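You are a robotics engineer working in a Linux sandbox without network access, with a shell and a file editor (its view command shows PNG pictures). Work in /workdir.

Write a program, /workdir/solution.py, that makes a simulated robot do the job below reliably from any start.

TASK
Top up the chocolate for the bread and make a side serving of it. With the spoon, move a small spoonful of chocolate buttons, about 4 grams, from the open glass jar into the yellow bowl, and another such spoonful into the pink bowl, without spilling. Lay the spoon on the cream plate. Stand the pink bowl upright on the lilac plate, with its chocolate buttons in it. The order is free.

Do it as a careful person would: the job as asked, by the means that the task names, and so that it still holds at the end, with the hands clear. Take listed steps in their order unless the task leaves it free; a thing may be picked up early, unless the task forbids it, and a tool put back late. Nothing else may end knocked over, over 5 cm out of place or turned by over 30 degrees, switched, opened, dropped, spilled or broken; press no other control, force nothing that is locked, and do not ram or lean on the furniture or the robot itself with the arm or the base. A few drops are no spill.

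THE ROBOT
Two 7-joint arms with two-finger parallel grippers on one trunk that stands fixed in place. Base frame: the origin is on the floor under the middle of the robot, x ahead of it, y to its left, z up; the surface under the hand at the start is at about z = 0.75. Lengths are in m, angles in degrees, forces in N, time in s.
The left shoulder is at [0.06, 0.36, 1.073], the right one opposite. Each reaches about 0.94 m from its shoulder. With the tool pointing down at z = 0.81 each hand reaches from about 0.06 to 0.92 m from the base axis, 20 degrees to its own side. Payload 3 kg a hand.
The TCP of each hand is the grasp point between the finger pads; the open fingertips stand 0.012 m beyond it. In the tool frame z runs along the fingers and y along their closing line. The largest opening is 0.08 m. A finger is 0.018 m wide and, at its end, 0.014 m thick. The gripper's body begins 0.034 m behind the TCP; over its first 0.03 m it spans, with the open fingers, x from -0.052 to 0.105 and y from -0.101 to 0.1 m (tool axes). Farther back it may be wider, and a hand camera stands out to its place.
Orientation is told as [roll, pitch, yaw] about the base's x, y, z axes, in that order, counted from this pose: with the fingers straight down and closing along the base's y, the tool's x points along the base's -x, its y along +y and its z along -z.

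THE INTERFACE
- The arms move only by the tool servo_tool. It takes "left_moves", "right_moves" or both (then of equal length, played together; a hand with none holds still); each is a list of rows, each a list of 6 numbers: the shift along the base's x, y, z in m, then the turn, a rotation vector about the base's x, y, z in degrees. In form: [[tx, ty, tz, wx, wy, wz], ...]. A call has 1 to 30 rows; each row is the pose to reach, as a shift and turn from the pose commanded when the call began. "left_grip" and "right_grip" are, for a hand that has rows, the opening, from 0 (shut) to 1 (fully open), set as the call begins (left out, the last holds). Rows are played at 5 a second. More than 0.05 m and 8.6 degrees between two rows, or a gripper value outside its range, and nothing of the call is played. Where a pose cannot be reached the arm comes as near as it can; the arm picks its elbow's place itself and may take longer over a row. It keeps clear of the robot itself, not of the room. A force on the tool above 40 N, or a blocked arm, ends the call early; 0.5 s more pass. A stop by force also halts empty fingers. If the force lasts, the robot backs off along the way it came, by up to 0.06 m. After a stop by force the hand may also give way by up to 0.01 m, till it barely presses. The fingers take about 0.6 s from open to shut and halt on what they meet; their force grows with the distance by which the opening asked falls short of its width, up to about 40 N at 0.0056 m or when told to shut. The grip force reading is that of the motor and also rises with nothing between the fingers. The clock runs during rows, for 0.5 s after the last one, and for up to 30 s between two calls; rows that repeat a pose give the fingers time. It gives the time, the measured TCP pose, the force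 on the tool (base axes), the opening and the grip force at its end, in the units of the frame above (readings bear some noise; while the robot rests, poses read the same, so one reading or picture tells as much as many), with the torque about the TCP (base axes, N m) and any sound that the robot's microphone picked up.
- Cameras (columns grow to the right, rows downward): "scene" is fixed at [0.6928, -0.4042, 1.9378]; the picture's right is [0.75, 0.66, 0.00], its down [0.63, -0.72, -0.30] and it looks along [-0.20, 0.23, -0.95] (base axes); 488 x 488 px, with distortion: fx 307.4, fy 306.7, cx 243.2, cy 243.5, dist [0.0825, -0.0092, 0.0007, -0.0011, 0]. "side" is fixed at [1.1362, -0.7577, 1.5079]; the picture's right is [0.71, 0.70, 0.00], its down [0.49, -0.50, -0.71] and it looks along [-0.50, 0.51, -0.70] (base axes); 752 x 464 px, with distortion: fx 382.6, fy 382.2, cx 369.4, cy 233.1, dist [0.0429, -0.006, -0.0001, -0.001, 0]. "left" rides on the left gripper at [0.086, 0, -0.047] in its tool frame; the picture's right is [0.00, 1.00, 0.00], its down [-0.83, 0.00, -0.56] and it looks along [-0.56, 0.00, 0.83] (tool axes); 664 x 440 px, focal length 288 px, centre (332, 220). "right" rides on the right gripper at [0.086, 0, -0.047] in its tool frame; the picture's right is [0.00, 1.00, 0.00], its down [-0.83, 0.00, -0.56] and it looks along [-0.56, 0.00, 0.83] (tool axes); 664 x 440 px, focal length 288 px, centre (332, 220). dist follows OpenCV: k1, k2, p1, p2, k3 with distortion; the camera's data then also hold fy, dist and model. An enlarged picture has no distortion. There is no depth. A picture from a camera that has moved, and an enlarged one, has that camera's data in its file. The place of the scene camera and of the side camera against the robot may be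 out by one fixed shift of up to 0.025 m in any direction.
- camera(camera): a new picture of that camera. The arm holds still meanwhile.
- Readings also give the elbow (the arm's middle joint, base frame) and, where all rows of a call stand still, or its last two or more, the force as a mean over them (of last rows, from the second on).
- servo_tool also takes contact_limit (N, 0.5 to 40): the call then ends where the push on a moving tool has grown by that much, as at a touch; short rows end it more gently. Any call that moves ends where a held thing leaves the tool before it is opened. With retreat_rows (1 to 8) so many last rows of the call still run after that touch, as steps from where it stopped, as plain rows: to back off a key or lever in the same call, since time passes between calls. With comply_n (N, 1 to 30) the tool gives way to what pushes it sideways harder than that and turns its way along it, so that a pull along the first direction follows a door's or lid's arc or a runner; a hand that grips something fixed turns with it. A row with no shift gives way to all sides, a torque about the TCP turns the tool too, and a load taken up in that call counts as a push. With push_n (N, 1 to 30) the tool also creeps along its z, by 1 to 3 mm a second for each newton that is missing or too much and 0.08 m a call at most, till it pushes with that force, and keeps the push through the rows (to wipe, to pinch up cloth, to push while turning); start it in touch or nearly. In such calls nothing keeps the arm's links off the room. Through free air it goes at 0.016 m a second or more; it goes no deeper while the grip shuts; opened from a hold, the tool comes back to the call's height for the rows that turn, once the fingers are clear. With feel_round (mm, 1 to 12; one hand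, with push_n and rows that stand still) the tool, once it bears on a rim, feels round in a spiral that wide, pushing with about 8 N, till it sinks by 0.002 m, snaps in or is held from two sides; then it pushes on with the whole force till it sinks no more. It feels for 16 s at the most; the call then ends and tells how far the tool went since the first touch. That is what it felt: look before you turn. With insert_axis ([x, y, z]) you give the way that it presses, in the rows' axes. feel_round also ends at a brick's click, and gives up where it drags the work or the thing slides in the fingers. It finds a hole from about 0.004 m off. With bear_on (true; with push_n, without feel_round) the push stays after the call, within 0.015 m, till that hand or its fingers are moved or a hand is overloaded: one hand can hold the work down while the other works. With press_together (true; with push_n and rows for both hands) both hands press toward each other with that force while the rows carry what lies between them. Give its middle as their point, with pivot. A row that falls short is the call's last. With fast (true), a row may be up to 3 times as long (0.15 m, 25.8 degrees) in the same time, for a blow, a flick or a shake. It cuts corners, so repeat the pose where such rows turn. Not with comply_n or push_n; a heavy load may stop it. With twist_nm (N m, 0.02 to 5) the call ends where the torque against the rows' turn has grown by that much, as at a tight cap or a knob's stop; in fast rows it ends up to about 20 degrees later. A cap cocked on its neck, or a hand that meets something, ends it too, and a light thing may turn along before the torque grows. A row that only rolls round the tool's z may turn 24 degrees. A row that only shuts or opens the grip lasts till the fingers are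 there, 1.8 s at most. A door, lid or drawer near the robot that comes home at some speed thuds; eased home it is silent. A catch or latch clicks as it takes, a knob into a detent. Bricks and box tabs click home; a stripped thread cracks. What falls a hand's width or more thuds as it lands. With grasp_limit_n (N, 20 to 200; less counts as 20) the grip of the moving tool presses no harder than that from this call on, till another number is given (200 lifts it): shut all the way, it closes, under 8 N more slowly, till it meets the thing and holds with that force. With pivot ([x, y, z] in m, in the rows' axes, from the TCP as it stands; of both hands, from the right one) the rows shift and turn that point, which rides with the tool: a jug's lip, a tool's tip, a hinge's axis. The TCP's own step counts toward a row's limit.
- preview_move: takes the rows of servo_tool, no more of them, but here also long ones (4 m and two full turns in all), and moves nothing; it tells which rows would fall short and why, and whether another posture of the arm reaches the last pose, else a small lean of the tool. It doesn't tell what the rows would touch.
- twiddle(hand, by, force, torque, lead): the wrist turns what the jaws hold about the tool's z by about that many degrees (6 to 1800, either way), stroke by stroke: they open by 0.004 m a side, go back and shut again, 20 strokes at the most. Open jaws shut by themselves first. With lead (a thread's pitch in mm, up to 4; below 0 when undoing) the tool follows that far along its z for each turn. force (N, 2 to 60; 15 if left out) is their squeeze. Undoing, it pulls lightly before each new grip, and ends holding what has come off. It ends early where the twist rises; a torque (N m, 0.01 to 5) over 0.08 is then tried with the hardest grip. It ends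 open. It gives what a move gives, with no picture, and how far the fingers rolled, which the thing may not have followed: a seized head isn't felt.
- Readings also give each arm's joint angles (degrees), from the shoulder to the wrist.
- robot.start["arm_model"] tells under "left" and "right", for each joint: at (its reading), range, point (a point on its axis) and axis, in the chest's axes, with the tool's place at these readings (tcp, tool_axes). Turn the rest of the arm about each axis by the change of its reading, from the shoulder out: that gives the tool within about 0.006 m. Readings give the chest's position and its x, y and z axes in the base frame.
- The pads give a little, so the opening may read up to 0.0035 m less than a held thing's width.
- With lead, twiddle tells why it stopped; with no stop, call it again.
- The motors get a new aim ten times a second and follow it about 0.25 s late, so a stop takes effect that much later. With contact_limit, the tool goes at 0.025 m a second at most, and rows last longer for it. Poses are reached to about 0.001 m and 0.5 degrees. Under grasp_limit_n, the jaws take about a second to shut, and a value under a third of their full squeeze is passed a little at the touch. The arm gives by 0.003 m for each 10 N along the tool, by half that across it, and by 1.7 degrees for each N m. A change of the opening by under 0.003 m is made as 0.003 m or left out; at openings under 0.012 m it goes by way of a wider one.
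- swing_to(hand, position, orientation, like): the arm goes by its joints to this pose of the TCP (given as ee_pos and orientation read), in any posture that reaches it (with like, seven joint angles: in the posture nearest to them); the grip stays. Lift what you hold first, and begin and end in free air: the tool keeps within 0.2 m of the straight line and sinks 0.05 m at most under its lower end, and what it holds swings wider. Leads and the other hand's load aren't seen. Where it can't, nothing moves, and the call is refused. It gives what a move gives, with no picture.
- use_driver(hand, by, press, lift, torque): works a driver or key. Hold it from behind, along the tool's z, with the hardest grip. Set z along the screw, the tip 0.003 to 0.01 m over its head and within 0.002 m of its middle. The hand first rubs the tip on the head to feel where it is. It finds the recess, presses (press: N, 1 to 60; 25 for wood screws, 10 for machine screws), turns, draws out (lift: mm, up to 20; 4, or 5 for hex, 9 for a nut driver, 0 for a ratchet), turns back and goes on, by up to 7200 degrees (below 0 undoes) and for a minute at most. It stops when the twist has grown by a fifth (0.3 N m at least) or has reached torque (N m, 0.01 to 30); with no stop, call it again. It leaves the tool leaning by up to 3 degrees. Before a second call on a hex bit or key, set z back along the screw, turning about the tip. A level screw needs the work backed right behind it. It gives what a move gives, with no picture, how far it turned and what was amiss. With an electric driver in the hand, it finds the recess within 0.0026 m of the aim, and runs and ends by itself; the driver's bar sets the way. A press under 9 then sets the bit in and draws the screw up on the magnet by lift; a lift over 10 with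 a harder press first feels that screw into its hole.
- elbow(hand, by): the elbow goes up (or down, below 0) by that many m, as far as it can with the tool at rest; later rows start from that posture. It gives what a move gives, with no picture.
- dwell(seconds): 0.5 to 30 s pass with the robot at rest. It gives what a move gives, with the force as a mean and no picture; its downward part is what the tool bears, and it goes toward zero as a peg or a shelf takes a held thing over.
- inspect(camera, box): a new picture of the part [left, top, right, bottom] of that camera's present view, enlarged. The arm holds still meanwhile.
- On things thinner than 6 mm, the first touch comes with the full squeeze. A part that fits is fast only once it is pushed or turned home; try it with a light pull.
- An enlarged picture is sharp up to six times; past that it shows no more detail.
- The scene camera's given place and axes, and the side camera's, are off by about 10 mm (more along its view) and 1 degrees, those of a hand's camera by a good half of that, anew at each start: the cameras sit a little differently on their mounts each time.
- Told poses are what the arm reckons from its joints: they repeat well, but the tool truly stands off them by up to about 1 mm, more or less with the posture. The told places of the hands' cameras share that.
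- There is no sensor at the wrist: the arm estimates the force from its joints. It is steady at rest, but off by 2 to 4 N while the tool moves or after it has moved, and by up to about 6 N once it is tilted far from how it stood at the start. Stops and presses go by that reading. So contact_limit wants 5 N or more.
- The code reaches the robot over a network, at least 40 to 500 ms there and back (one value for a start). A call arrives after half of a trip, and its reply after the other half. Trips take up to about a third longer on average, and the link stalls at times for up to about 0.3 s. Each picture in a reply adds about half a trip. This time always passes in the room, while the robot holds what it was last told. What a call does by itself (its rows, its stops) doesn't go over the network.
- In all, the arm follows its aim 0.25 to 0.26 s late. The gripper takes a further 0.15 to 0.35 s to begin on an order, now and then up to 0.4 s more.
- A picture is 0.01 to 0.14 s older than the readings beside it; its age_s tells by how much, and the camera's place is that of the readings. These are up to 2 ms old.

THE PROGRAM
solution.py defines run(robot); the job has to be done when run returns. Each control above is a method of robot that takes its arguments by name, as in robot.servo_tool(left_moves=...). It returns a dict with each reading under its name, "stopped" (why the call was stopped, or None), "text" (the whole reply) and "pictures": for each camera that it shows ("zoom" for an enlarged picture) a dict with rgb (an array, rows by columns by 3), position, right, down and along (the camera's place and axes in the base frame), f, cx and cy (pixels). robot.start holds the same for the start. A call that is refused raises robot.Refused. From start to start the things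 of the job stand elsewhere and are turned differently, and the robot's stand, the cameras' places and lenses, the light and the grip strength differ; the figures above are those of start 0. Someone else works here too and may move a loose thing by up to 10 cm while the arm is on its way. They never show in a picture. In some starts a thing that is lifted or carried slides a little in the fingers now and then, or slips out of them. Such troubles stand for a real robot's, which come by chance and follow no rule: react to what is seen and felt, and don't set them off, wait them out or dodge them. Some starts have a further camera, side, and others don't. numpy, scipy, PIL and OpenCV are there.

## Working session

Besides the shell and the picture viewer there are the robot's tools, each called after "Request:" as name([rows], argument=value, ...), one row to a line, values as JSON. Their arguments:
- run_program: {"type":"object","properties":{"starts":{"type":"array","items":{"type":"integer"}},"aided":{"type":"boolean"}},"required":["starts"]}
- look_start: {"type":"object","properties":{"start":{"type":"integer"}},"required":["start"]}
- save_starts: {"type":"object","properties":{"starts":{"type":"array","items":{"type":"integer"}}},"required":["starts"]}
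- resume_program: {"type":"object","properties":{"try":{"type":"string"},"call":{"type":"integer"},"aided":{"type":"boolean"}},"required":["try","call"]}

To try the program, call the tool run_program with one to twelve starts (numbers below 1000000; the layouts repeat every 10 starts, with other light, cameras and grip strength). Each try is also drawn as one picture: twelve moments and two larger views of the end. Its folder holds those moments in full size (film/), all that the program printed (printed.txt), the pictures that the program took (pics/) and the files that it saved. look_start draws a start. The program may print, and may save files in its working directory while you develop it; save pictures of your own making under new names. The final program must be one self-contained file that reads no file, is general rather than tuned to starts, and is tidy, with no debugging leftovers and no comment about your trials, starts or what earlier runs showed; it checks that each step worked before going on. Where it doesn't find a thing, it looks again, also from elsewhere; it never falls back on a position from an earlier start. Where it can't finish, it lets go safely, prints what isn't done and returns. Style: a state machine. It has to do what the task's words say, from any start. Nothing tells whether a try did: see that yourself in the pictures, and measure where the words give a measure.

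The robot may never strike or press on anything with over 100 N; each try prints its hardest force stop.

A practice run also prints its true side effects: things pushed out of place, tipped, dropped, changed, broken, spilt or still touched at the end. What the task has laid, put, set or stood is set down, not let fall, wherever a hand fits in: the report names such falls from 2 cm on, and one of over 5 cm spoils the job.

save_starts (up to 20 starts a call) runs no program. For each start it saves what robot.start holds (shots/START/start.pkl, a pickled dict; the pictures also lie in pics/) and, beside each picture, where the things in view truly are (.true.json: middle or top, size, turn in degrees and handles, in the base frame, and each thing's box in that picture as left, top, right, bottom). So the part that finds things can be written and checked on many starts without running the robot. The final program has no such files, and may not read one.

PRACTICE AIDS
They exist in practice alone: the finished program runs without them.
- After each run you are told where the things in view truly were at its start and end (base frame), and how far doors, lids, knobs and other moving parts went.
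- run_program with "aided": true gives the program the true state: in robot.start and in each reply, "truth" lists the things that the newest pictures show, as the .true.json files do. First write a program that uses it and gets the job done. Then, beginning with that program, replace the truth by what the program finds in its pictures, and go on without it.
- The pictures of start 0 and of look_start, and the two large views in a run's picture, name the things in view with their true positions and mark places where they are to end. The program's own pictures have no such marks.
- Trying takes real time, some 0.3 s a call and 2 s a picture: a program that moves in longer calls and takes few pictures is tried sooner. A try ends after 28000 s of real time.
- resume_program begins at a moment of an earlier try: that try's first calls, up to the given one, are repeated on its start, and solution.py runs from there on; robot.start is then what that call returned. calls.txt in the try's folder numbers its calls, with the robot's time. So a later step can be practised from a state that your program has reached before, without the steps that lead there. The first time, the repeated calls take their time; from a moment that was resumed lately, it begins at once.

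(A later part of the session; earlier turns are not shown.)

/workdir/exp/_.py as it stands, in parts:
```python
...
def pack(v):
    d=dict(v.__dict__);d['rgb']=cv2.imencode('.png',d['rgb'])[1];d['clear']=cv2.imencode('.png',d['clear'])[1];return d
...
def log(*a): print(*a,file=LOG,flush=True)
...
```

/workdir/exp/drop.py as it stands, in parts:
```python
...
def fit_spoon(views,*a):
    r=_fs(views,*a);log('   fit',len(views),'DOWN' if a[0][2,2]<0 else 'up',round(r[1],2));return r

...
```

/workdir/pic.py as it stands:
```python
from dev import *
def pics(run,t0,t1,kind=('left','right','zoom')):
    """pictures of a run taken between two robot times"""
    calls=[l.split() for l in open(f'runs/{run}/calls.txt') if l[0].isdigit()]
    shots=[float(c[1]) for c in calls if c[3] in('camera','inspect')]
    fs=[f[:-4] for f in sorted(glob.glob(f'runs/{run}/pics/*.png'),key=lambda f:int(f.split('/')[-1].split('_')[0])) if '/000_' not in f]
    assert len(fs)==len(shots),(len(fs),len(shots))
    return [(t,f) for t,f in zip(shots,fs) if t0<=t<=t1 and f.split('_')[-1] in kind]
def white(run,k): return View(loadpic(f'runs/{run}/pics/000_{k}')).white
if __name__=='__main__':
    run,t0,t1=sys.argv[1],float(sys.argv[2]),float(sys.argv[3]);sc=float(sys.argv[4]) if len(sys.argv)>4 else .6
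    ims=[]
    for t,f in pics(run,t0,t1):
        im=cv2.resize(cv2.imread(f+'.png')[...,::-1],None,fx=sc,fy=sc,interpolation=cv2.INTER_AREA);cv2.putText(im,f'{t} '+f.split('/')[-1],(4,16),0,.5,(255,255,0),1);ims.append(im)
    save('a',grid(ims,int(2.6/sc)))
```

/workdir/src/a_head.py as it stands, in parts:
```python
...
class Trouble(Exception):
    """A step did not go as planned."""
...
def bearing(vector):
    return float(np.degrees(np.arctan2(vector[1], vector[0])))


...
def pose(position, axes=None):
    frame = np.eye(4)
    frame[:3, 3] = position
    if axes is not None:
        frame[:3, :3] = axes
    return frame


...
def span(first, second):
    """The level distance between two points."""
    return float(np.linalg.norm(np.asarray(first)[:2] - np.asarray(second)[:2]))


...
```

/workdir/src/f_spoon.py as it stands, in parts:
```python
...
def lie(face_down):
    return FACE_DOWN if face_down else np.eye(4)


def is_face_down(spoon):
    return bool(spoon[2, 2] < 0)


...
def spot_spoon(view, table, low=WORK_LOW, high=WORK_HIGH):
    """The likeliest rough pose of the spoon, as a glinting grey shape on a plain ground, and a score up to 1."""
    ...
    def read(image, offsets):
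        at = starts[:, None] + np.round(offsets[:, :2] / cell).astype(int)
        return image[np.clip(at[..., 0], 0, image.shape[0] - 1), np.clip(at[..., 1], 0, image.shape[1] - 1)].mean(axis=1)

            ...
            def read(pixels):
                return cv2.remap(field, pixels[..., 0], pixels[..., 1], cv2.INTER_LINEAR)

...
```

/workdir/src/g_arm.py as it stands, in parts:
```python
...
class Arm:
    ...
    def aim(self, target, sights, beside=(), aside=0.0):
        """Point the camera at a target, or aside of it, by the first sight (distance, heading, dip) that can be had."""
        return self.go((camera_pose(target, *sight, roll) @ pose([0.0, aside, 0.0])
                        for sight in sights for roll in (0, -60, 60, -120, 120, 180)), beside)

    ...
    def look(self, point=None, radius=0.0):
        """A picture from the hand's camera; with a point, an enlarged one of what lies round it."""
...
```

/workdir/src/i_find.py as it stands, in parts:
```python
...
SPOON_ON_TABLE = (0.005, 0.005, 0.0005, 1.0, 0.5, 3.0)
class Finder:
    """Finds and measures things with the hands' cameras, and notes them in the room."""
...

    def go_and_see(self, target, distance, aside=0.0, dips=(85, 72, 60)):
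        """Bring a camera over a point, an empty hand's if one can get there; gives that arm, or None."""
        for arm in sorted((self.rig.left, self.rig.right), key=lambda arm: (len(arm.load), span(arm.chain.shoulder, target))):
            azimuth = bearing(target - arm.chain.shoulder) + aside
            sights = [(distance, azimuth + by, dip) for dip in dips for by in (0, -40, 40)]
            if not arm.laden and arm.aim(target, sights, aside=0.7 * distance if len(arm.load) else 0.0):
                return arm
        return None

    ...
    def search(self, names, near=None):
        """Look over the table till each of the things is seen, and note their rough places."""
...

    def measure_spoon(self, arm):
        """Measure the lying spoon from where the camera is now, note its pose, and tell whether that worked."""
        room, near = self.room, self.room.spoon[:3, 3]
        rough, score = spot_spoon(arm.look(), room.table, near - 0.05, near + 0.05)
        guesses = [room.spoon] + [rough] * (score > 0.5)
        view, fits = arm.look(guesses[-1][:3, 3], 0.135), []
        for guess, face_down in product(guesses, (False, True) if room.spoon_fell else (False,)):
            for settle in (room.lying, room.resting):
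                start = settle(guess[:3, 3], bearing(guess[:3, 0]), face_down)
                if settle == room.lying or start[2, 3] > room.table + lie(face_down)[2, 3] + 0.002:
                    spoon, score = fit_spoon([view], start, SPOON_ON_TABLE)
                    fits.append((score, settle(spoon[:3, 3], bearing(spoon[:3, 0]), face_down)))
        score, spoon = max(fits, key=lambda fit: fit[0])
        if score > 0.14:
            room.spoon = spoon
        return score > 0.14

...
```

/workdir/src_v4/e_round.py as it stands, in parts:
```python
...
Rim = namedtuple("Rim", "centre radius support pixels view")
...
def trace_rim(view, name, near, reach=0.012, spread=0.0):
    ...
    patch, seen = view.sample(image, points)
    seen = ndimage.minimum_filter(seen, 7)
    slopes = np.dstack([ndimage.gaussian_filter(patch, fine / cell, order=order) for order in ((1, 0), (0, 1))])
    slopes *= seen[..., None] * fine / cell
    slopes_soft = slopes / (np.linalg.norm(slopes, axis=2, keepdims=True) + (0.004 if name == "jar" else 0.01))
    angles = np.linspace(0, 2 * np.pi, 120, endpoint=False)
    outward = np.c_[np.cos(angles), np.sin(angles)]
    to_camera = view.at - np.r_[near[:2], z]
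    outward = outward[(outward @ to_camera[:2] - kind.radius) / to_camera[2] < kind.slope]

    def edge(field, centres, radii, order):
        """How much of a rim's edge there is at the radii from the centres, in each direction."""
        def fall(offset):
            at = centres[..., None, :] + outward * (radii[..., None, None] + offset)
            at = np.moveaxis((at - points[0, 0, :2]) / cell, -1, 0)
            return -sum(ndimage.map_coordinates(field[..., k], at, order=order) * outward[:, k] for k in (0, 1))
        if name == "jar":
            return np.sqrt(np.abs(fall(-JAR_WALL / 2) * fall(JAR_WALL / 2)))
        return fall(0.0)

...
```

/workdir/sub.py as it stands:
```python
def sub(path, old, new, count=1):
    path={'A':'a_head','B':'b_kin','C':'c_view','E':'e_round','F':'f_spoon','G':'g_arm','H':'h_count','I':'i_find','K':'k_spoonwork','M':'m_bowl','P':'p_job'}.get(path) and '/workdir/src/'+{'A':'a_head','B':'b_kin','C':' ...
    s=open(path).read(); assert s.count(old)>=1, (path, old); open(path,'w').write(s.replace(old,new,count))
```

```bash
cd /workdir && cat src/m_bowl.py src/p_job.py src/z_run.py; cat ex.sh; ls exp; cat exp/drop*.py
```

```text
BOWL_POINTS = np.array([radius * flat(angle) + UP * height for angle in range(0, 360, 20)
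                        for radius, height in ((0.024, 0.0), (0.042, 0.008), (0.055, 0.025), (0.062, 0.051))])


def rim_grasp(azimuth, flip):
    """The tool's pose, from the bowl's foot, with the fingers along both sides of its wall."""
    spin = turn("z", azimuth)
    return pose(spin @ [0.055, 0.0, 0.035], spin @ turn("y", 15.5) @ turn("z", 90 + flip) @ TOOL_DOWN)


class Bowl:
    """Handles the pink bowl; hold is its pose in the frame of the tool that has it."""

    def __init__(self, rig, finder):
        self.rig, self.room, self.finder = rig, rig.room, finder
        self.arm, self.hold = None, None

    @property
    def pose(self):
        return self.arm.pose @ self.hold

    @property
    def gripped(self):
        return 0.0012 < self.arm.gap < 0.008

    def check_grip(self):
        if not self.gripped:
            raise Trouble("the pink bowl is not in the fingers")

    def let_go(self):
        """Open the fingers, note about where the bowl is left, and draw the hand back."""
        arm, foot = self.arm, self.pose[:3, 3]
        arm.grip(0.02)
        on_plate = span(foot, self.room.things["lilac plate"]) < 0.04
        self.room.things["pink bowl"] = np.r_[foot[:2], self.room.table + PLATE_FLOOR * on_plate]
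        self.arm, arm.load, arm.laden = None, np.zeros((0, 3)), False
        arm.send(between(arm.pose, shifted(arm.pose, -0.06 * arm.pose[:3, 2]), 0.01))
        arm.grip(0.08)

    def way(self, arm, joints, bowl, hold, foot, room=JOINT_ROOM):
        """The tool's poses that carry the bowl upright, and no higher than need be, to over a place; or None."""
        tool, heading = np.linalg.inv(hold), bearing(bowl[:3, 0])
        body = np.r_[BOWL_POINTS, place(tool, HAND_POINTS)]
        for height in (0.035, 0.065, 0.13):
            options = []
            for by in sorted(range(-120, 121, 20), key=abs):
                start = pose(np.r_[bowl[:2, 3], self.room.table + height], bowl[:3, :3])
                end = pose(np.r_[foot[:2], start[2, 3]], turn("z", heading + by))
                down = pose(foot, end[:3, :3])
                free = self.room.clearance(place(down @ tool, HAND_POINTS), but=("pink bowl",))
                if free < 0.005 or any(self.room.clearance(place(step, body), but=("pink bowl",)) < 0.012
                                       for step in between(start, end)):
                    continue
                ease = arm.ease(joints, [step @ tool for step in through([bowl, start, end, down], 0.05, 12.0)], 0.0)
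                if ease >= room:
                    options.append((min(ease, 15.0) + 500 * min(free, 0.02) - abs(by) / 100, by, [start @ tool, end @ tool]))
                    if options[-1][0] > 23.0:
                        break
            if options:
                return max(options)[2]
        return None

    def choose_grasp(self, foot):
        """An arm, its grasp and its posture by which the bowl can be taken and brought to a place."""
        bowl, options = pose(self.room.things["pink bowl"]), []
        for arm in (self.rig.right, self.rig.left):
            for grasp in (rim_grasp(azimuth, flip) for azimuth in range(0, 360, 20) for flip in (0, 180)):
                goal = bowl @ grasp
                fingers = np.concatenate([box_corners(*box) for box in finger_boxes(0.03)])
                free = self.room.clearance(place(goal, np.r_[HAND_POINTS, fingers]), but=("pink bowl",))
                joints = arm.posture(goal, 0.004, whole=False) if free > 0.004 else None
                ease = -1.0 if joints is None else arm.ease(joints, between(goal, shifted(goal, 0.17 * UP)), 0.0)
                if ease > JOINT_ROOM:
                    options.append((min(ease, 20.0) + 1000 * min(free, 0.015) + 30 * (arm is self.rig.right), arm, grasp, joints))
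        for _, arm, grasp, joints in sorted(options, key=lambda option: -option[0]):
            if self.way(arm, joints, bowl, np.linalg.inv(grasp), foot):
                return arm, grasp, joints
        raise Trouble("the pink bowl can't be brought to the lilac plate")

    def pick(self, foot):
        """Take the bowl by its rim, to bring it to a place; tells whether it was still there."""
        arm, grasp, joints = self.choose_grasp(foot)
        goal = pose(self.room.things["pink bowl"]) @ grasp
        arm.hover(goal, joints, shifted(goal, 0.07 * UP))
        if self.finder.doubts(arm.look(), "pink bowl"):
            return False
        arm.move(shifted(goal, -0.04 * goal[:3, 2]), 0.015, opening=0.03)
        if self.finder.doubts(arm.look(), "pink bowl"):
            return False
        arm.move(goal, 0.004, contact_limit=7)
        arm.grip(0.0)
        arm.grip(0.0)
        self.arm, self.hold = arm, np.linalg.inv(grasp)
        arm.load, arm.laden = place(self.hold, BOWL_POINTS), True
        del self.room.things["pink bowl"]
        self.check_grip()
        arm.move(shifted(goal, 0.02 * UP), 0.004)
        self.check_grip()
        return True

    def way_to(self, foot):
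        return self.way(self.arm, self.arm.joints, self.pose, self.hold, foot, 0.0)

    def free_place(self):
        """The nearest place on bare table to which the bowl can be brought, or None."""
        spots = level_grid(WORK_LOW, WORK_HIGH, 0.02, self.room.table).reshape(-1, 3)
        spots = spots[self.room.on_table(spots[:, None] + BOWL_POINTS[::4])]
        outline = BOWL_POINTS * [1, 1, 0] + 0.016 * UP
        free = [spot for spot in spots if self.room.clearance(spot + outline) > 0.015]
        free.sort(key=lambda spot: span(spot, self.pose[:3, 3]))
        return next((spot for spot in free[:40] if self.way_to(spot)), None)

    def stand(self, foot, plate=None):
        """Carry the bowl to a place and set it down; tells whether the plate there, if any, was still there."""
        arm, way = self.arm, self.way_to(foot)
        if way is None:
            raise Trouble("there is no free way for the pink bowl")
        arm.move(way[0], 0.008)
        arm.move(way[1], 0.015, 4.0)
        for height in (self.pose[2, 3] - foot[2], 0.014):
            arm.move(shifted(arm.pose, UP * (foot[2] + height - self.pose[2, 3])), 0.005, contact_limit=8)
            self.check_grip()
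            if plate and self.finder.doubts(arm.look(), plate):
                return False
        self.set_down(0.028)
        return True

    def set_down(self, by):
        """Lower the bowl till it touches, by so far at the most, and let go."""
        touched = self.arm.send(between(self.arm.pose, shifted(self.arm.pose, -by * UP), 0.0006), contact_limit=6)
        if not touched:
            raise Trouble("the pink bowl touched nothing")
        self.let_go()

    def look_for(self, plate):
        """Hold the bowl aside, so that the camera sees round the plate's old place, and measure the plate."""
        arm = self.arm
        arm.move(shifted(arm.pose, UP * (self.room.table + 0.13 - self.pose[2, 3])), 0.01)
        for _ in range(3):
            centre = self.room.things[plate]
            way = between(arm.pose, shifted(arm.pose, (centre - place(arm.pose, CAMERA_AT)) * [1, 1, 0]), 0.015)
            while way and arm.ease(arm.joints, way) < JOINT_ROOM:
                way.pop()
            arm.send([arm.pose] + way)
            self.check_grip()
            if self.finder.measure(arm, plate):
                return
            if span(centre, self.room.things[plate]) < 0.015:
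                self.finder.search([plate], centre)

    def on_plate(self):
        """Look whether the bowl stands upright in the middle of the lilac plate."""
        bowl, plate = self.finder.locate("pink bowl"), self.room.things["lilac plate"]
        if span(bowl, plate) > 0.022:
            return False
        arm = self.finder.go_and_see(plate, 0.3, dips=(48, 58))
        if arm is None:
            raise Trouble("the pink bowl can't be looked at")
        view = arm.look()
        view.hide(bowl + BOWL_POINTS)
        return not self.finder.doubts(view, "lilac plate")


BUTTON_GRAMS = 0.7
SERVING = (5, 6)
# How high over the table the spoon's tip goes through the jar at first, and how much lower for each button more.
FIRST_DEPTH, DEPTH_PER_BUTTON = 0.0175, 0.00036
MOST_SCOOPS = 30
MOST_STEPS = 160
MOST_TROUBLES = 14


class Job:
    """The state machine: each state does one step, checks it and gives the next state."""

    def __init__(self, robot):
        self.rig = Rig(robot)
        self.room, self.finder = self.rig.room, Finder(self.rig)
        self.spoon, self.bowl = Spoon(self.rig, self.finder), Bowl(self.rig, self.finder)
        self.surveyed = self.spoon_laid = self.bowl_stood = False
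        self.served = {"yellow bowl": 0, "pink bowl": 0}
        self.on_spoon, self.tippings = 0, 0
        self.scoops, self.misses, self.depth = 0, 0, FIRST_DEPTH
        self.failed_grasps, self.fumbles = [], 0

    def run(self):
        state, troubles = self.choose, 0
        for _ in range(MOST_STEPS):
            try:
                state = state()
            except (Trouble, self.rig.robot.Refused) as trouble:
                print(f"{state.__name__}: {trouble}")
                state, troubles = self.recover, troubles + 1
            if state is None or troubles > MOST_TROUBLES:
                break
        self.finish()

    @property
    def short_bowl(self):
        """The bowl that is to get buttons next, or None."""
        short = [name for name, count in self.served.items() if count < SERVING[0]]
        return short[0] if short and self.scoops < MOST_SCOOPS else None

    def choose(self):
        if not self.surveyed:
            return self.survey
        if self.bowl.arm:
            return self.stand_bowl
        if self.spoon.arm and self.fumbles >= 2:
            return self.shift_spoon
        if self.spoon.flat:
            return self.inspect
        if self.spoon.arm and (self.short_bowl or self.spoon.face_down):
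            return self.hand_over if (self.spoon.arm, self.spoon.grasp) in self.takers() else self.shift_spoon
        if self.spoon.arm:
            return self.lay_spoon
        if not self.spoon_laid:
            return self.fetch_spoon
        return None if self.bowl_stood else self.fetch_bowl

    def survey(self):
        self.finder.search(list(KINDS) + ["spoon"])
        self.finder.calibrate(self.rig.left, "jar")
        self.finder.calibrate(self.rig.right, "pink bowl")
        for name in ("yellow bowl", "lilac plate", "cream plate"):
            self.finder.locate(name)
        self.surveyed = True
        return self.choose

    def takers(self):
        """The arms and grasps by which the spoon's next task can be done."""
        if self.spoon.face_down and not self.spoon.flat:
            return [(self.rig.right, TURNING_GRASP)]
        if self.short_bowl:
            return [(self.rig.right, grasp) for grasp in GIVING_GRASPS]
        return [(arm, grasp) for arm in (self.rig.right, self.rig.left) for grasp in GIVING_GRASPS[::-1]
                if self.spoon.place_on("cream plate", arm, grasp) is not None]

    def fetch_spoon(self):
        spoon = self.finder.locate_spoon()
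        options = self.takers() + [(arm, grasp) for grasp in EDGE_GRASPS for arm in (self.rig.left, self.rig.right)]
        for arm, grasp in options:
            failures = sum(old == (arm, grasp) and span(where, spoon[:3, 3]) < 0.01 for old, where in self.failed_grasps)
            if grasp.face_down == is_face_down(spoon) and failures < 2 and self.spoon.can_take(arm, grasp, spoon):
                self.failed_grasps.append(((arm, grasp), spoon[:3, 3]))
                if self.spoon.pick(arm, grasp):
                    self.failed_grasps.clear()
                return self.choose
        raise Trouble("the spoon lies where no hand can take it")

    def shift_spoon(self):
        """Lay the spoon on the table, to be taken anew."""
        if self.spoon.arm.laden:
            self.spoon.pour("jar")
            self.spoon.arm.laden = False
        spoon = self.spoon.free_place(self.takers())
        if spoon is None:
            raise Trouble("there is no free place for the spoon")
        self.spoon.lay(spoon)
        self.fumbles = 0
        return self.choose

    def pass_spoon(self, grasp):
        self.fumbles += 1
        self.spoon.hand_over(grasp)
        self.fumbles = 0
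        return self.choose

    def hand_over(self):
        return self.pass_spoon(FLAT_GRASP)

    def hand_back(self):
        grasps = [grasp for arm, grasp in self.takers() if arm is self.spoon.arm.other]
        return self.pass_spoon((grasps + GIVING_GRASPS)[0])

    def note_count(self, count):
        """Note how many buttons are on the spoon; those gone since it was tipped into a bowl are in that."""
        if self.spoon.tipped_into in self.served:
            self.served[self.spoon.tipped_into] += max(0, self.on_spoon - count)
        self.on_spoon, self.spoon.tipped_into = count, None

    def inspect(self):
        self.fumbles += 1
        counts = self.spoon.inspect()
        self.fumbles -= 1
        self.note_count(counts[0])
        if self.short_bowl and self.on_spoon and self.tippings < 3 and self.fits(counts):
            return self.pour
        if self.short_bowl and self.spoon.seated:
            return self.scoop
        if self.on_spoon and self.tippings < 3:
            return self.empty_spoon
        return self.hand_back

    def fits(self, counts):
        """Whether this spoonful will do; after many that didn't, a serving is made up in parts."""
        totals = self.served[self.short_bowl] + np.array(counts)
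        return totals[0] <= SERVING[1] and totals.max() <= SERVING[1] + 1 and (totals.min() >= SERVING[0] or self.misses >= 10)

    def scoop(self):
        if self.scoops:
            lack = np.mean(SERVING) - self.served[self.short_bowl] - self.on_spoon
            self.depth = np.clip(self.depth - DEPTH_PER_BUTTON * lack, 0.009, 0.024)
        self.misses, self.tippings = self.misses + 1, 0
        self.spoon.scoop(self.depth)
        self.scoops += 1
        return self.inspect

    def pour(self):
        self.spoon.pour(self.short_bowl, 80.0 + 8.0 * self.tippings)
        self.misses, self.tippings = 0, self.tippings + 1
        return self.inspect

    def empty_spoon(self):
        self.tippings += 1
        self.spoon.pour("jar")
        return self.inspect

    def spoon_on_plate(self):
        """Look whether the spoon lies on the cream plate."""
        plate, spoon = self.finder.locate("cream plate"), self.finder.locate_spoon()
        return span(plate, spoon[:3, 3]) < 0.04 and span(plate, place(spoon, SPOON_HOLLOW)) < 0.065

    def lay_spoon(self):
        spoon = self.spoon.place_on("cream plate", self.spoon.arm, self.spoon.grasp)
        if spoon is None:
            return self.shift_spoon
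        if self.spoon.lay(spoon, "cream plate"):
            self.spoon_laid = self.spoon_on_plate()
        else:
            self.finder.locate("cream plate")
        return self.choose

    def fetch_bowl(self):
        if span(self.room.things["pink bowl"], self.room.things["lilac plate"]) > 0.11:
            self.finder.locate("lilac plate")
        self.finder.locate("pink bowl")
        self.bowl.pick(self.room.things["lilac plate"] + UP * PLATE_FLOOR)
        return self.choose

    def stand_bowl(self):
        foot = self.room.things["lilac plate"] + UP * PLATE_FLOOR
        if self.bowl.way_to(foot) is None:
            return self.shift_bowl
        if self.bowl.stand(foot, "lilac plate"):
            return self.check
        self.bowl.look_for("lilac plate")
        return self.choose

    def shift_bowl(self):
        """Stand the bowl on the table, to be taken anew."""
        foot = self.bowl.free_place()
        if foot is None:
            raise Trouble("there is no free place for the pink bowl")
        self.bowl.stand(foot)
        return self.choose

    def check(self):
        self.bowl_stood = self.bowl.on_plate()
        self.spoon_laid = self.spoon_on_plate()
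        return self.choose

    def recover(self):
        """Bring the hands into free air, and forget what they have lost."""
        for handler in (self.spoon, self.bowl):
            if handler.arm:
                handler.arm.grip(0.0)
                if not handler.gripped:
                    handler.let_go()
        if self.spoon.arm:
            self.spoon.withdraw()
        else:
            self.note_count(0)
        for arm in (self.rig.left, self.rig.right):
            if arm not in (self.spoon.arm, self.bowl.arm):
                arm.send(between(arm.pose, arm.raised(arm.pose, 0.13), 0.015))
                arm.grip(0.08)
        return self.choose

    def put_down(self):
        """Leave what the hands still hold on the table."""
        if self.bowl.arm:
            foot = self.bowl.free_place()
            if foot is None:
                self.bowl.set_down(self.bowl.pose[2, 3] - self.room.table + 0.008)
            else:
                self.bowl.stand(foot)
        if self.spoon.arm:
            spoon = self.spoon.free_place([(self.spoon.arm, self.spoon.grasp)])
            if spoon is not None:
                self.spoon.lay(spoon)

    def finish(self):
        for step in (self.put_down, self.rig.left.park, self.rig.right.park):
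            try:
                step()
            except (Trouble, self.rig.robot.Refused) as trouble:
                print(f"finish: {trouble}")
        for name, count in self.served.items():
            print(f"{'Done' if count >= SERVING[0] else 'Not done'}: the {name} got about {count * BUTTON_GRAMS:.1f} g")
        print(f"{'Done' if self.spoon_laid else 'Not done'}: laying the spoon on the cream plate")
        print(f"{'Done' if self.bowl_stood else 'Not done'}: standing the pink bowl on the lilac plate")


def run(robot):
    Job(robot).run()
#!/bin/bash
cd /workdir; cat exp/common.py exp/$1.py > exp/_.py; ./build.sh exp/_.py; date
_.py
cal.py
common.py
drop.py
e1.py
e10.py
e2.py
e3.py
e4.py
e5.py
e6.py
e7.py
e8.py
e9.py
full.py
import time, traceback
DATA=[]
def clock(j): return round(j.rig.reading['clock'])
def slip(sp):
    if not sp.arm: return None
    S=grasp_pose(sp.grasp)@sp.hold;p=np.array([sp.grasp.along,0,.001]);return np.r_[(place(S,p)-p)*1000,turn_between(np.eye(3),S[:3,:3])].round(1).tolist()
def wrapstate(name):
    f=getattr(Job,name)
    def g(self,*a):
        t=time.process_time()
        try: r=f(self,*a)
        except Exception as e:
            log(clock(self),name,'!!',repr(e),self.rig.left.gap,self.rig.right.gap);raise
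        sp=self.spoon
        log(clock(self),name,'->',getattr(r,'__name__',r),'cpu',round(time.process_time()-t,1),*([self.on_spoon,self.served,'slip',slip(sp),'d',round(self.depth,4),sp.arm.gap] if name=='inspect' else [sp.arm.side,tuple(sp.grasp),sp.arm.gap] if name in('fetch_spoon','hand_over','hand_back') and sp.arm else []))
        return r
    g.__name__=name;setattr(Job,name,g)
for n in 'survey fetch_spoon shift_spoon hand_over hand_back inspect scoop pour empty_spoon lay_spoon fetch_bowl stand_bowl shift_bowl check recover'.split(): wrapstate(n)
_H=Heap
class Heap(_H):
    def counts(self):
        r=_H.counts(self);DATA.append(dict(views=[pack(v.view) for v in self.views],fit=self.views[0].spoon,par=r[0]));pickle.dump(DATA,open('data.pkl','wb'));log('   counts',r);return r
_hm=has_moved;HM=[]
def has_moved(view,name,centre):
    places,scores,seen=round_scores(view,name,centre[2],centre-.04,centre+.04);near=np.linalg.norm(places-centre,axis=1)<.012
    r=_hm(view,name,centre);log('   moved?',name,r,'best %.2f here %.2f seen %.2f'%(scores.max(),scores[near].max(),seen[near].mean()));return r
_fs=fit_spoon
def fit_spoon(views,*a):
    r=_fs(views,*a);log('   fit',len(views),'DOWN' if a[0][2,2]<0 else 'up',round(r[1],2));return r

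class Done(Exception): pass
def dropper(job,kind):
    sp=job.spoon;state={'n':0}
    def drop():
        state['n']=1;log(clock(job),'DROP',kind,sp.pose[:3,3].round(3).tolist());sp.arm.grip(.03);raise Trouble('dropped')
    if kind=='meet':
        cg=sp.check_grip
        def check():
            cg()
            if not state['n'] and not sp.flat and sp.pose[2,0]<-.4: drop()
        sp.check_grip=check
    elif kind=='show':
        sh=sp.show
        def show():
            sh()
            if not state['n']: drop()
        sp.show=show
    elif kind in('jar','bowl'):
        wk=sp.work
        def work(name,start,*stages):
            if not state['n'] and (name=='jar')==(kind=='jar'):
                wk(name,start,*stages[:-1],stages[-1][:5]);drop()
            wk(name,start,*stages)
        sp.work=work
    ins=job.inspect
    def inspect():
        r=ins()
        if state['n']: raise Done()
        return r
    job.inspect=inspect
@guarded
def run(robot):
    global MOST_TROUBLES
    MOST_TROUBLES=TROUBLES
    T=things(robot.start['truth']);job=Job(robot);dropper(job,KIND(T))
    try: job.run()
    except Done: log('RECOVERED')
TROUBLES=3
def KIND(T): return 'meet' if round(T['spoon']['centre'][0]*1000) in(529,406,381) else 'show'
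```

```bash
cd /workdir && cat sub.py && cat exp/common.py && cat drops.py && cat sm.sh && cat exp/full.py | head -60
```

```text
def sub(path, old, new, count=1):
    path={'A':'a_head','B':'b_kin','C':'c_view','E':'e_round','F':'f_spoon','G':'g_arm','H':'h_count','I':'i_find','K':'k_spoonwork','M':'m_bowl','P':'p_job'}.get(path) and '/workdir/src/'+{'A':'a_head','B':'b_kin','C':'c_view','E':'e_round','F':'f_spoon','G':'g_arm','H':'h_count','I':'i_find','K':'k_spoonwork','M':'m_bowl','P':'p_job'}[path]+'.py' or path
    s=open(path).read(); assert s.count(old)>=1, (path, old); open(path,'w').write(s.replace(old,new,count))

import pickle
np.set_printoptions(precision=4,suppress=True,linewidth=160)
NM={'jar':'jar','yellow':'yellow bowl','pink':'pink bowl','cream':'cream plate','lilac':'lilac plate'}
def things(tr):
    T={}
    for t in tr:
        n=t['name']
        if n=='plate': n='lilac' if 'cream' in T else 'cream'
        n={'glass jar':'jar','yellow bowl':'yellow','pink bowl':'pink'}.get(n,n)
        if 'chip' not in n: T.setdefault(n,t)
    return T
def pack(v):
    d=dict(v.__dict__);d['rgb']=cv2.imencode('.png',d['rgb'])[1];d['clear']=cv2.imencode('.png',d['clear'])[1];return d
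LOG=open('log.txt','w')
def log(*a): print(*a,file=LOG,flush=True)
def guarded(f):
    def run(robot):
        import traceback
        try: f(robot)
        except Exception: log(traceback.format_exc());print('EXC')
    return run
from pic import *
ims=[]
for d in sorted(glob.glob(f'runs/{sys.argv[1]}_*')):
    t=[float(l.split()[0]) for l in open(d+'/log.txt') if 'DROP' in l]
    if not t: continue
    for tt,f in pics(d[5:],t[0],1e9,('zoom',))[:1]:
        im=cv2.resize(cv2.imread(f+'.png')[...,::-1],None,fx=.62,fy=.62,interpolation=cv2.INTER_AREA);cv2.putText(im,f'{d[5:]} {tt}',(4,16),0,.5,(255,255,0),1);ims.append(im)
save('a',grid(ims,4))
#!/bin/bash
cd /workdir; for d in runs/$1_*; do echo $(basename $d) f$(grep -c "fetch_spoon" $d/log.txt) m$(grep -c "moved?.*True" $d/log.txt) b$(grep -c fetch_bowl $d/log.txt) $(grep -E "pour|counts" $d/log.txt | awk '{ if($2=="pour") printf "POUR "; else printf "%s%s%s ",$2,$3,$4 }' | sed 's/\[0\] //g') $(grep -E '!!|Error' $d/log.txt | cut -c1-150 | tr '\n' ' '); done
import time, traceback
DATA=[]
def clock(j): return round(j.rig.reading['clock'])
def slip(sp):
    if not sp.arm: return None
    S=grasp_pose(sp.grasp)@sp.hold;p=np.array([sp.grasp.along,0,.001]);return np.r_[(place(S,p)-p)*1000,turn_between(np.eye(3),S[:3,:3])].round(1).tolist()
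def wrapstate(name):
    f=getattr(Job,name)
    def g(self,*a):
        t=time.process_time()
        try: r=f(self,*a)
        except Exception as e:
            log(clock(self),name,'!!',repr(e),self.rig.left.gap,self.rig.right.gap);raise
        sp=self.spoon
        log(clock(self),name,'->',getattr(r,'__name__',r),'cpu',round(time.process_time()-t,1),*([self.on_spoon,self.served,'slip',slip(sp),'d',round(self.depth,4),sp.arm.gap] if name=='inspect' else [sp.arm.side,tuple(sp.grasp),sp.arm.gap] if name in('fetch_spoon','hand_over','hand_back') and sp.arm else []))
        return r
    g.__name__=name;setattr(Job,name,g)
for n in 'survey fetch_spoon shift_spoon hand_over hand_back inspect scoop pour empty_spoon lay_spoon fetch_bowl stand_bowl shift_bowl check recover'.split(): wrapstate(n)
_H=Heap
class Heap(_H):
    def counts(self):
        r=_H.counts(self);DATA.append(dict(views=[pack(v.view) for v in self.views],fit=self.views[0].spoon,par=r[0]));pickle.dump(DATA,open('data.pkl','wb'));log('   counts',r);return r
_hm=has_moved;HM=[]
def has_moved(view,name,centre):
    places,scores,seen=round_scores(view,name,centre[2],centre-.04,centre+.04);near=np.linalg.norm(places-centre,axis=1)<.012
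    r=_hm(view,name,centre);log('   moved?',name,r,'best %.2f here %.2f seen %.2f'%(scores.max(),scores[near].max(),seen[near].mean()));return r
_fs=fit_spoon
def fit_spoon(views,*a):
    r=_fs(views,*a);log('   fit',len(views),round(r[1],2));return r
@guarded
def run(robot):
    job=Job(robot);job.run();log({k:v.round(3).tolist() for k,v in job.room.things.items()},job.room.spoon[:3,3] if job.room.spoon is not None else None)
    ims=[]
    for n in ('yellow bowl','pink bowl','cream plate'):
        c=job.room.things[n];arm=job.finder.go_and_see(c+UP*.03,.24);ims.append(arm.look(c+UP*.01,.06 if 'bowl' in n else .1).rgb)
    cv2.imwrite('end.png',np.hstack(ims)[...,::-1]);job.rig.left.park();job.rig.right.park()
```

```bash
cd /workdir && python - <<'E'
from sub import sub
s=open('src/i_find.py').read()
i=s.index('    def measure_spoon(self, arm):')
s=s[:i]+'''    def fit_lying(self, views, guesses, face_down):
        """The best fit of the lying spoon to the views, on the table or on a dish: a score and a pose."""
        room, fits = self.room, []
        for guess, settle in product(guesses, (room.lying, room.resting)):
            start = settle(guess[:3, 3], bearing(guess[:3, 0]), face_down)
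            if settle == room.lying or start[2, 3] > room.table + lie(face_down)[2, 3] + 0.002:
                spoon, score = fit_spoon(views, start, SPOON_ON_TABLE)
                fits.append((score, settle(spoon[:3, 3], bearing(spoon[:3, 0]), face_down)))
        return max(fits, key=lambda fit: fit[0])

    def flank_views(self):
        """Slanting views of the lying spoon from both sides; they show which way up it lies."""
        middle, views = self.room.spoon[:3, 3], []
        for heading in bearing(self.room.spoon[:3, 0]) + np.array([90, -90]):
            sights = [(0.28, heading + by, dip) for dip in (45, 55, 65) for by in (0, -25, 25)]
            arm = next((arm for arm in self.arms_for(middle) if not len(arm.load) and arm.aim(middle, sights)), None)
            if arm:
                views.append(arm.look(middle, 0.11))
        return views

    def measure_spoon(self, arm, either_side=False):
        """Measure the lying spoon from where the camera is now, note its pose, and tell whether that worked."""
        room, near = self.room, self.room.spoon[:3, 3]
        rough, score = spot_spoon(arm.look(), room.table, near - 0.05, near + 0.05)
        guesses = [room.spoon] + [rough] * (score > 0.5)
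        views = [arm.look(guesses[-1][:3, 3], 0.135)]
        sides = (False, True) if either_side else (is_face_down(room.spoon),)
        fits = [self.fit_lying(views, guesses, face_down) for face_down in sides]
        score, spoon = max(fits, key=lambda fit: fit[0])
        if score < 0.14:
            return False
        room.spoon = spoon
        if either_side:
            views += self.flank_views()
            room.spoon = max((self.fit_lying(views, [spoon], face_down) for face_down in sides), key=lambda fit: fit[0])[1]
        return True

    def locate_spoon(self):
        """Measure the lying spoon from above; where it isn't found, search for it and try again."""
        for attempt in range(5):
            near = self.room.spoon[:3, 3]
            arm = self.go_and_see(near, 0.27 + 0.05 * (attempt % 2), 50 * (attempt % 2))
            if arm and self.measure_spoon(arm, self.room.spoon_fell):
                return self.room.spoon
            self.search(["spoon"], near)
        raise Trouble("the spoon can't be measured")
'''
open('src/i_find.py','w').write(s)
sub('I','''    def go_and_see(self, target, distance, aside=0.0, dips=(85, 72, 60)):
        """Bring a camera over a point, an empty hand's if one can get there; gives that arm, or None."""
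        for arm in sorted((self.rig.left, self.rig.right), key=lambda arm: (len(arm.load), span(arm.chain.shoulder, target))):
''','''    def arms_for(self, target):
        """The arms, those with an empty hand first, and then the nearer one."""
        return sorted((self.rig.left, self.rig.right), key=lambda arm: (len(arm.load), span(arm.chain.shoulder, target)))

    def go_and_see(self, target, distance, aside=0.0, dips=(85, 72, 60)):
        """Bring a camera over a point, an empty hand's if one can get there; gives that arm, or None."""
        for arm in self.arms_for(target):
''')
sub('E','''    outward = outward[(outward @ to_camera[:2] - kind.radius) / to_camera[2] < kind.slope]
''','''    outward = outward[(outward @ to_camera[:2] - kind.radius) / to_camera[2] < kind.slope]
    if not len(outward):
        return Rim(near, kind.radius, 0.0, None, view)
''')
E
cat >> exp/drop.py <<'E'
_fl=Finder.fit_lying;SIDE=[]
def fit_lying(self,views,guesses,face_down):
    r=_fl(self,views,guesses,face_down)
    if len(views)>1:
        log('   SIDE',len(views),'DOWN' if face_down else 'up',round(r[0],3))
        if face_down: SIDE.append(dict(views=[pack(v) for v in views],guess=guesses[0],things=dict(self.room.things)));pickle.dump(SIDE,open('side.pkl','wb'))
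    return r
Finder.fit_lying=fit_lying
E
./ex.sh drop; python -c "import solution" ; rm -f log.txt
```

```text
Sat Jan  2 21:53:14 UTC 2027
```

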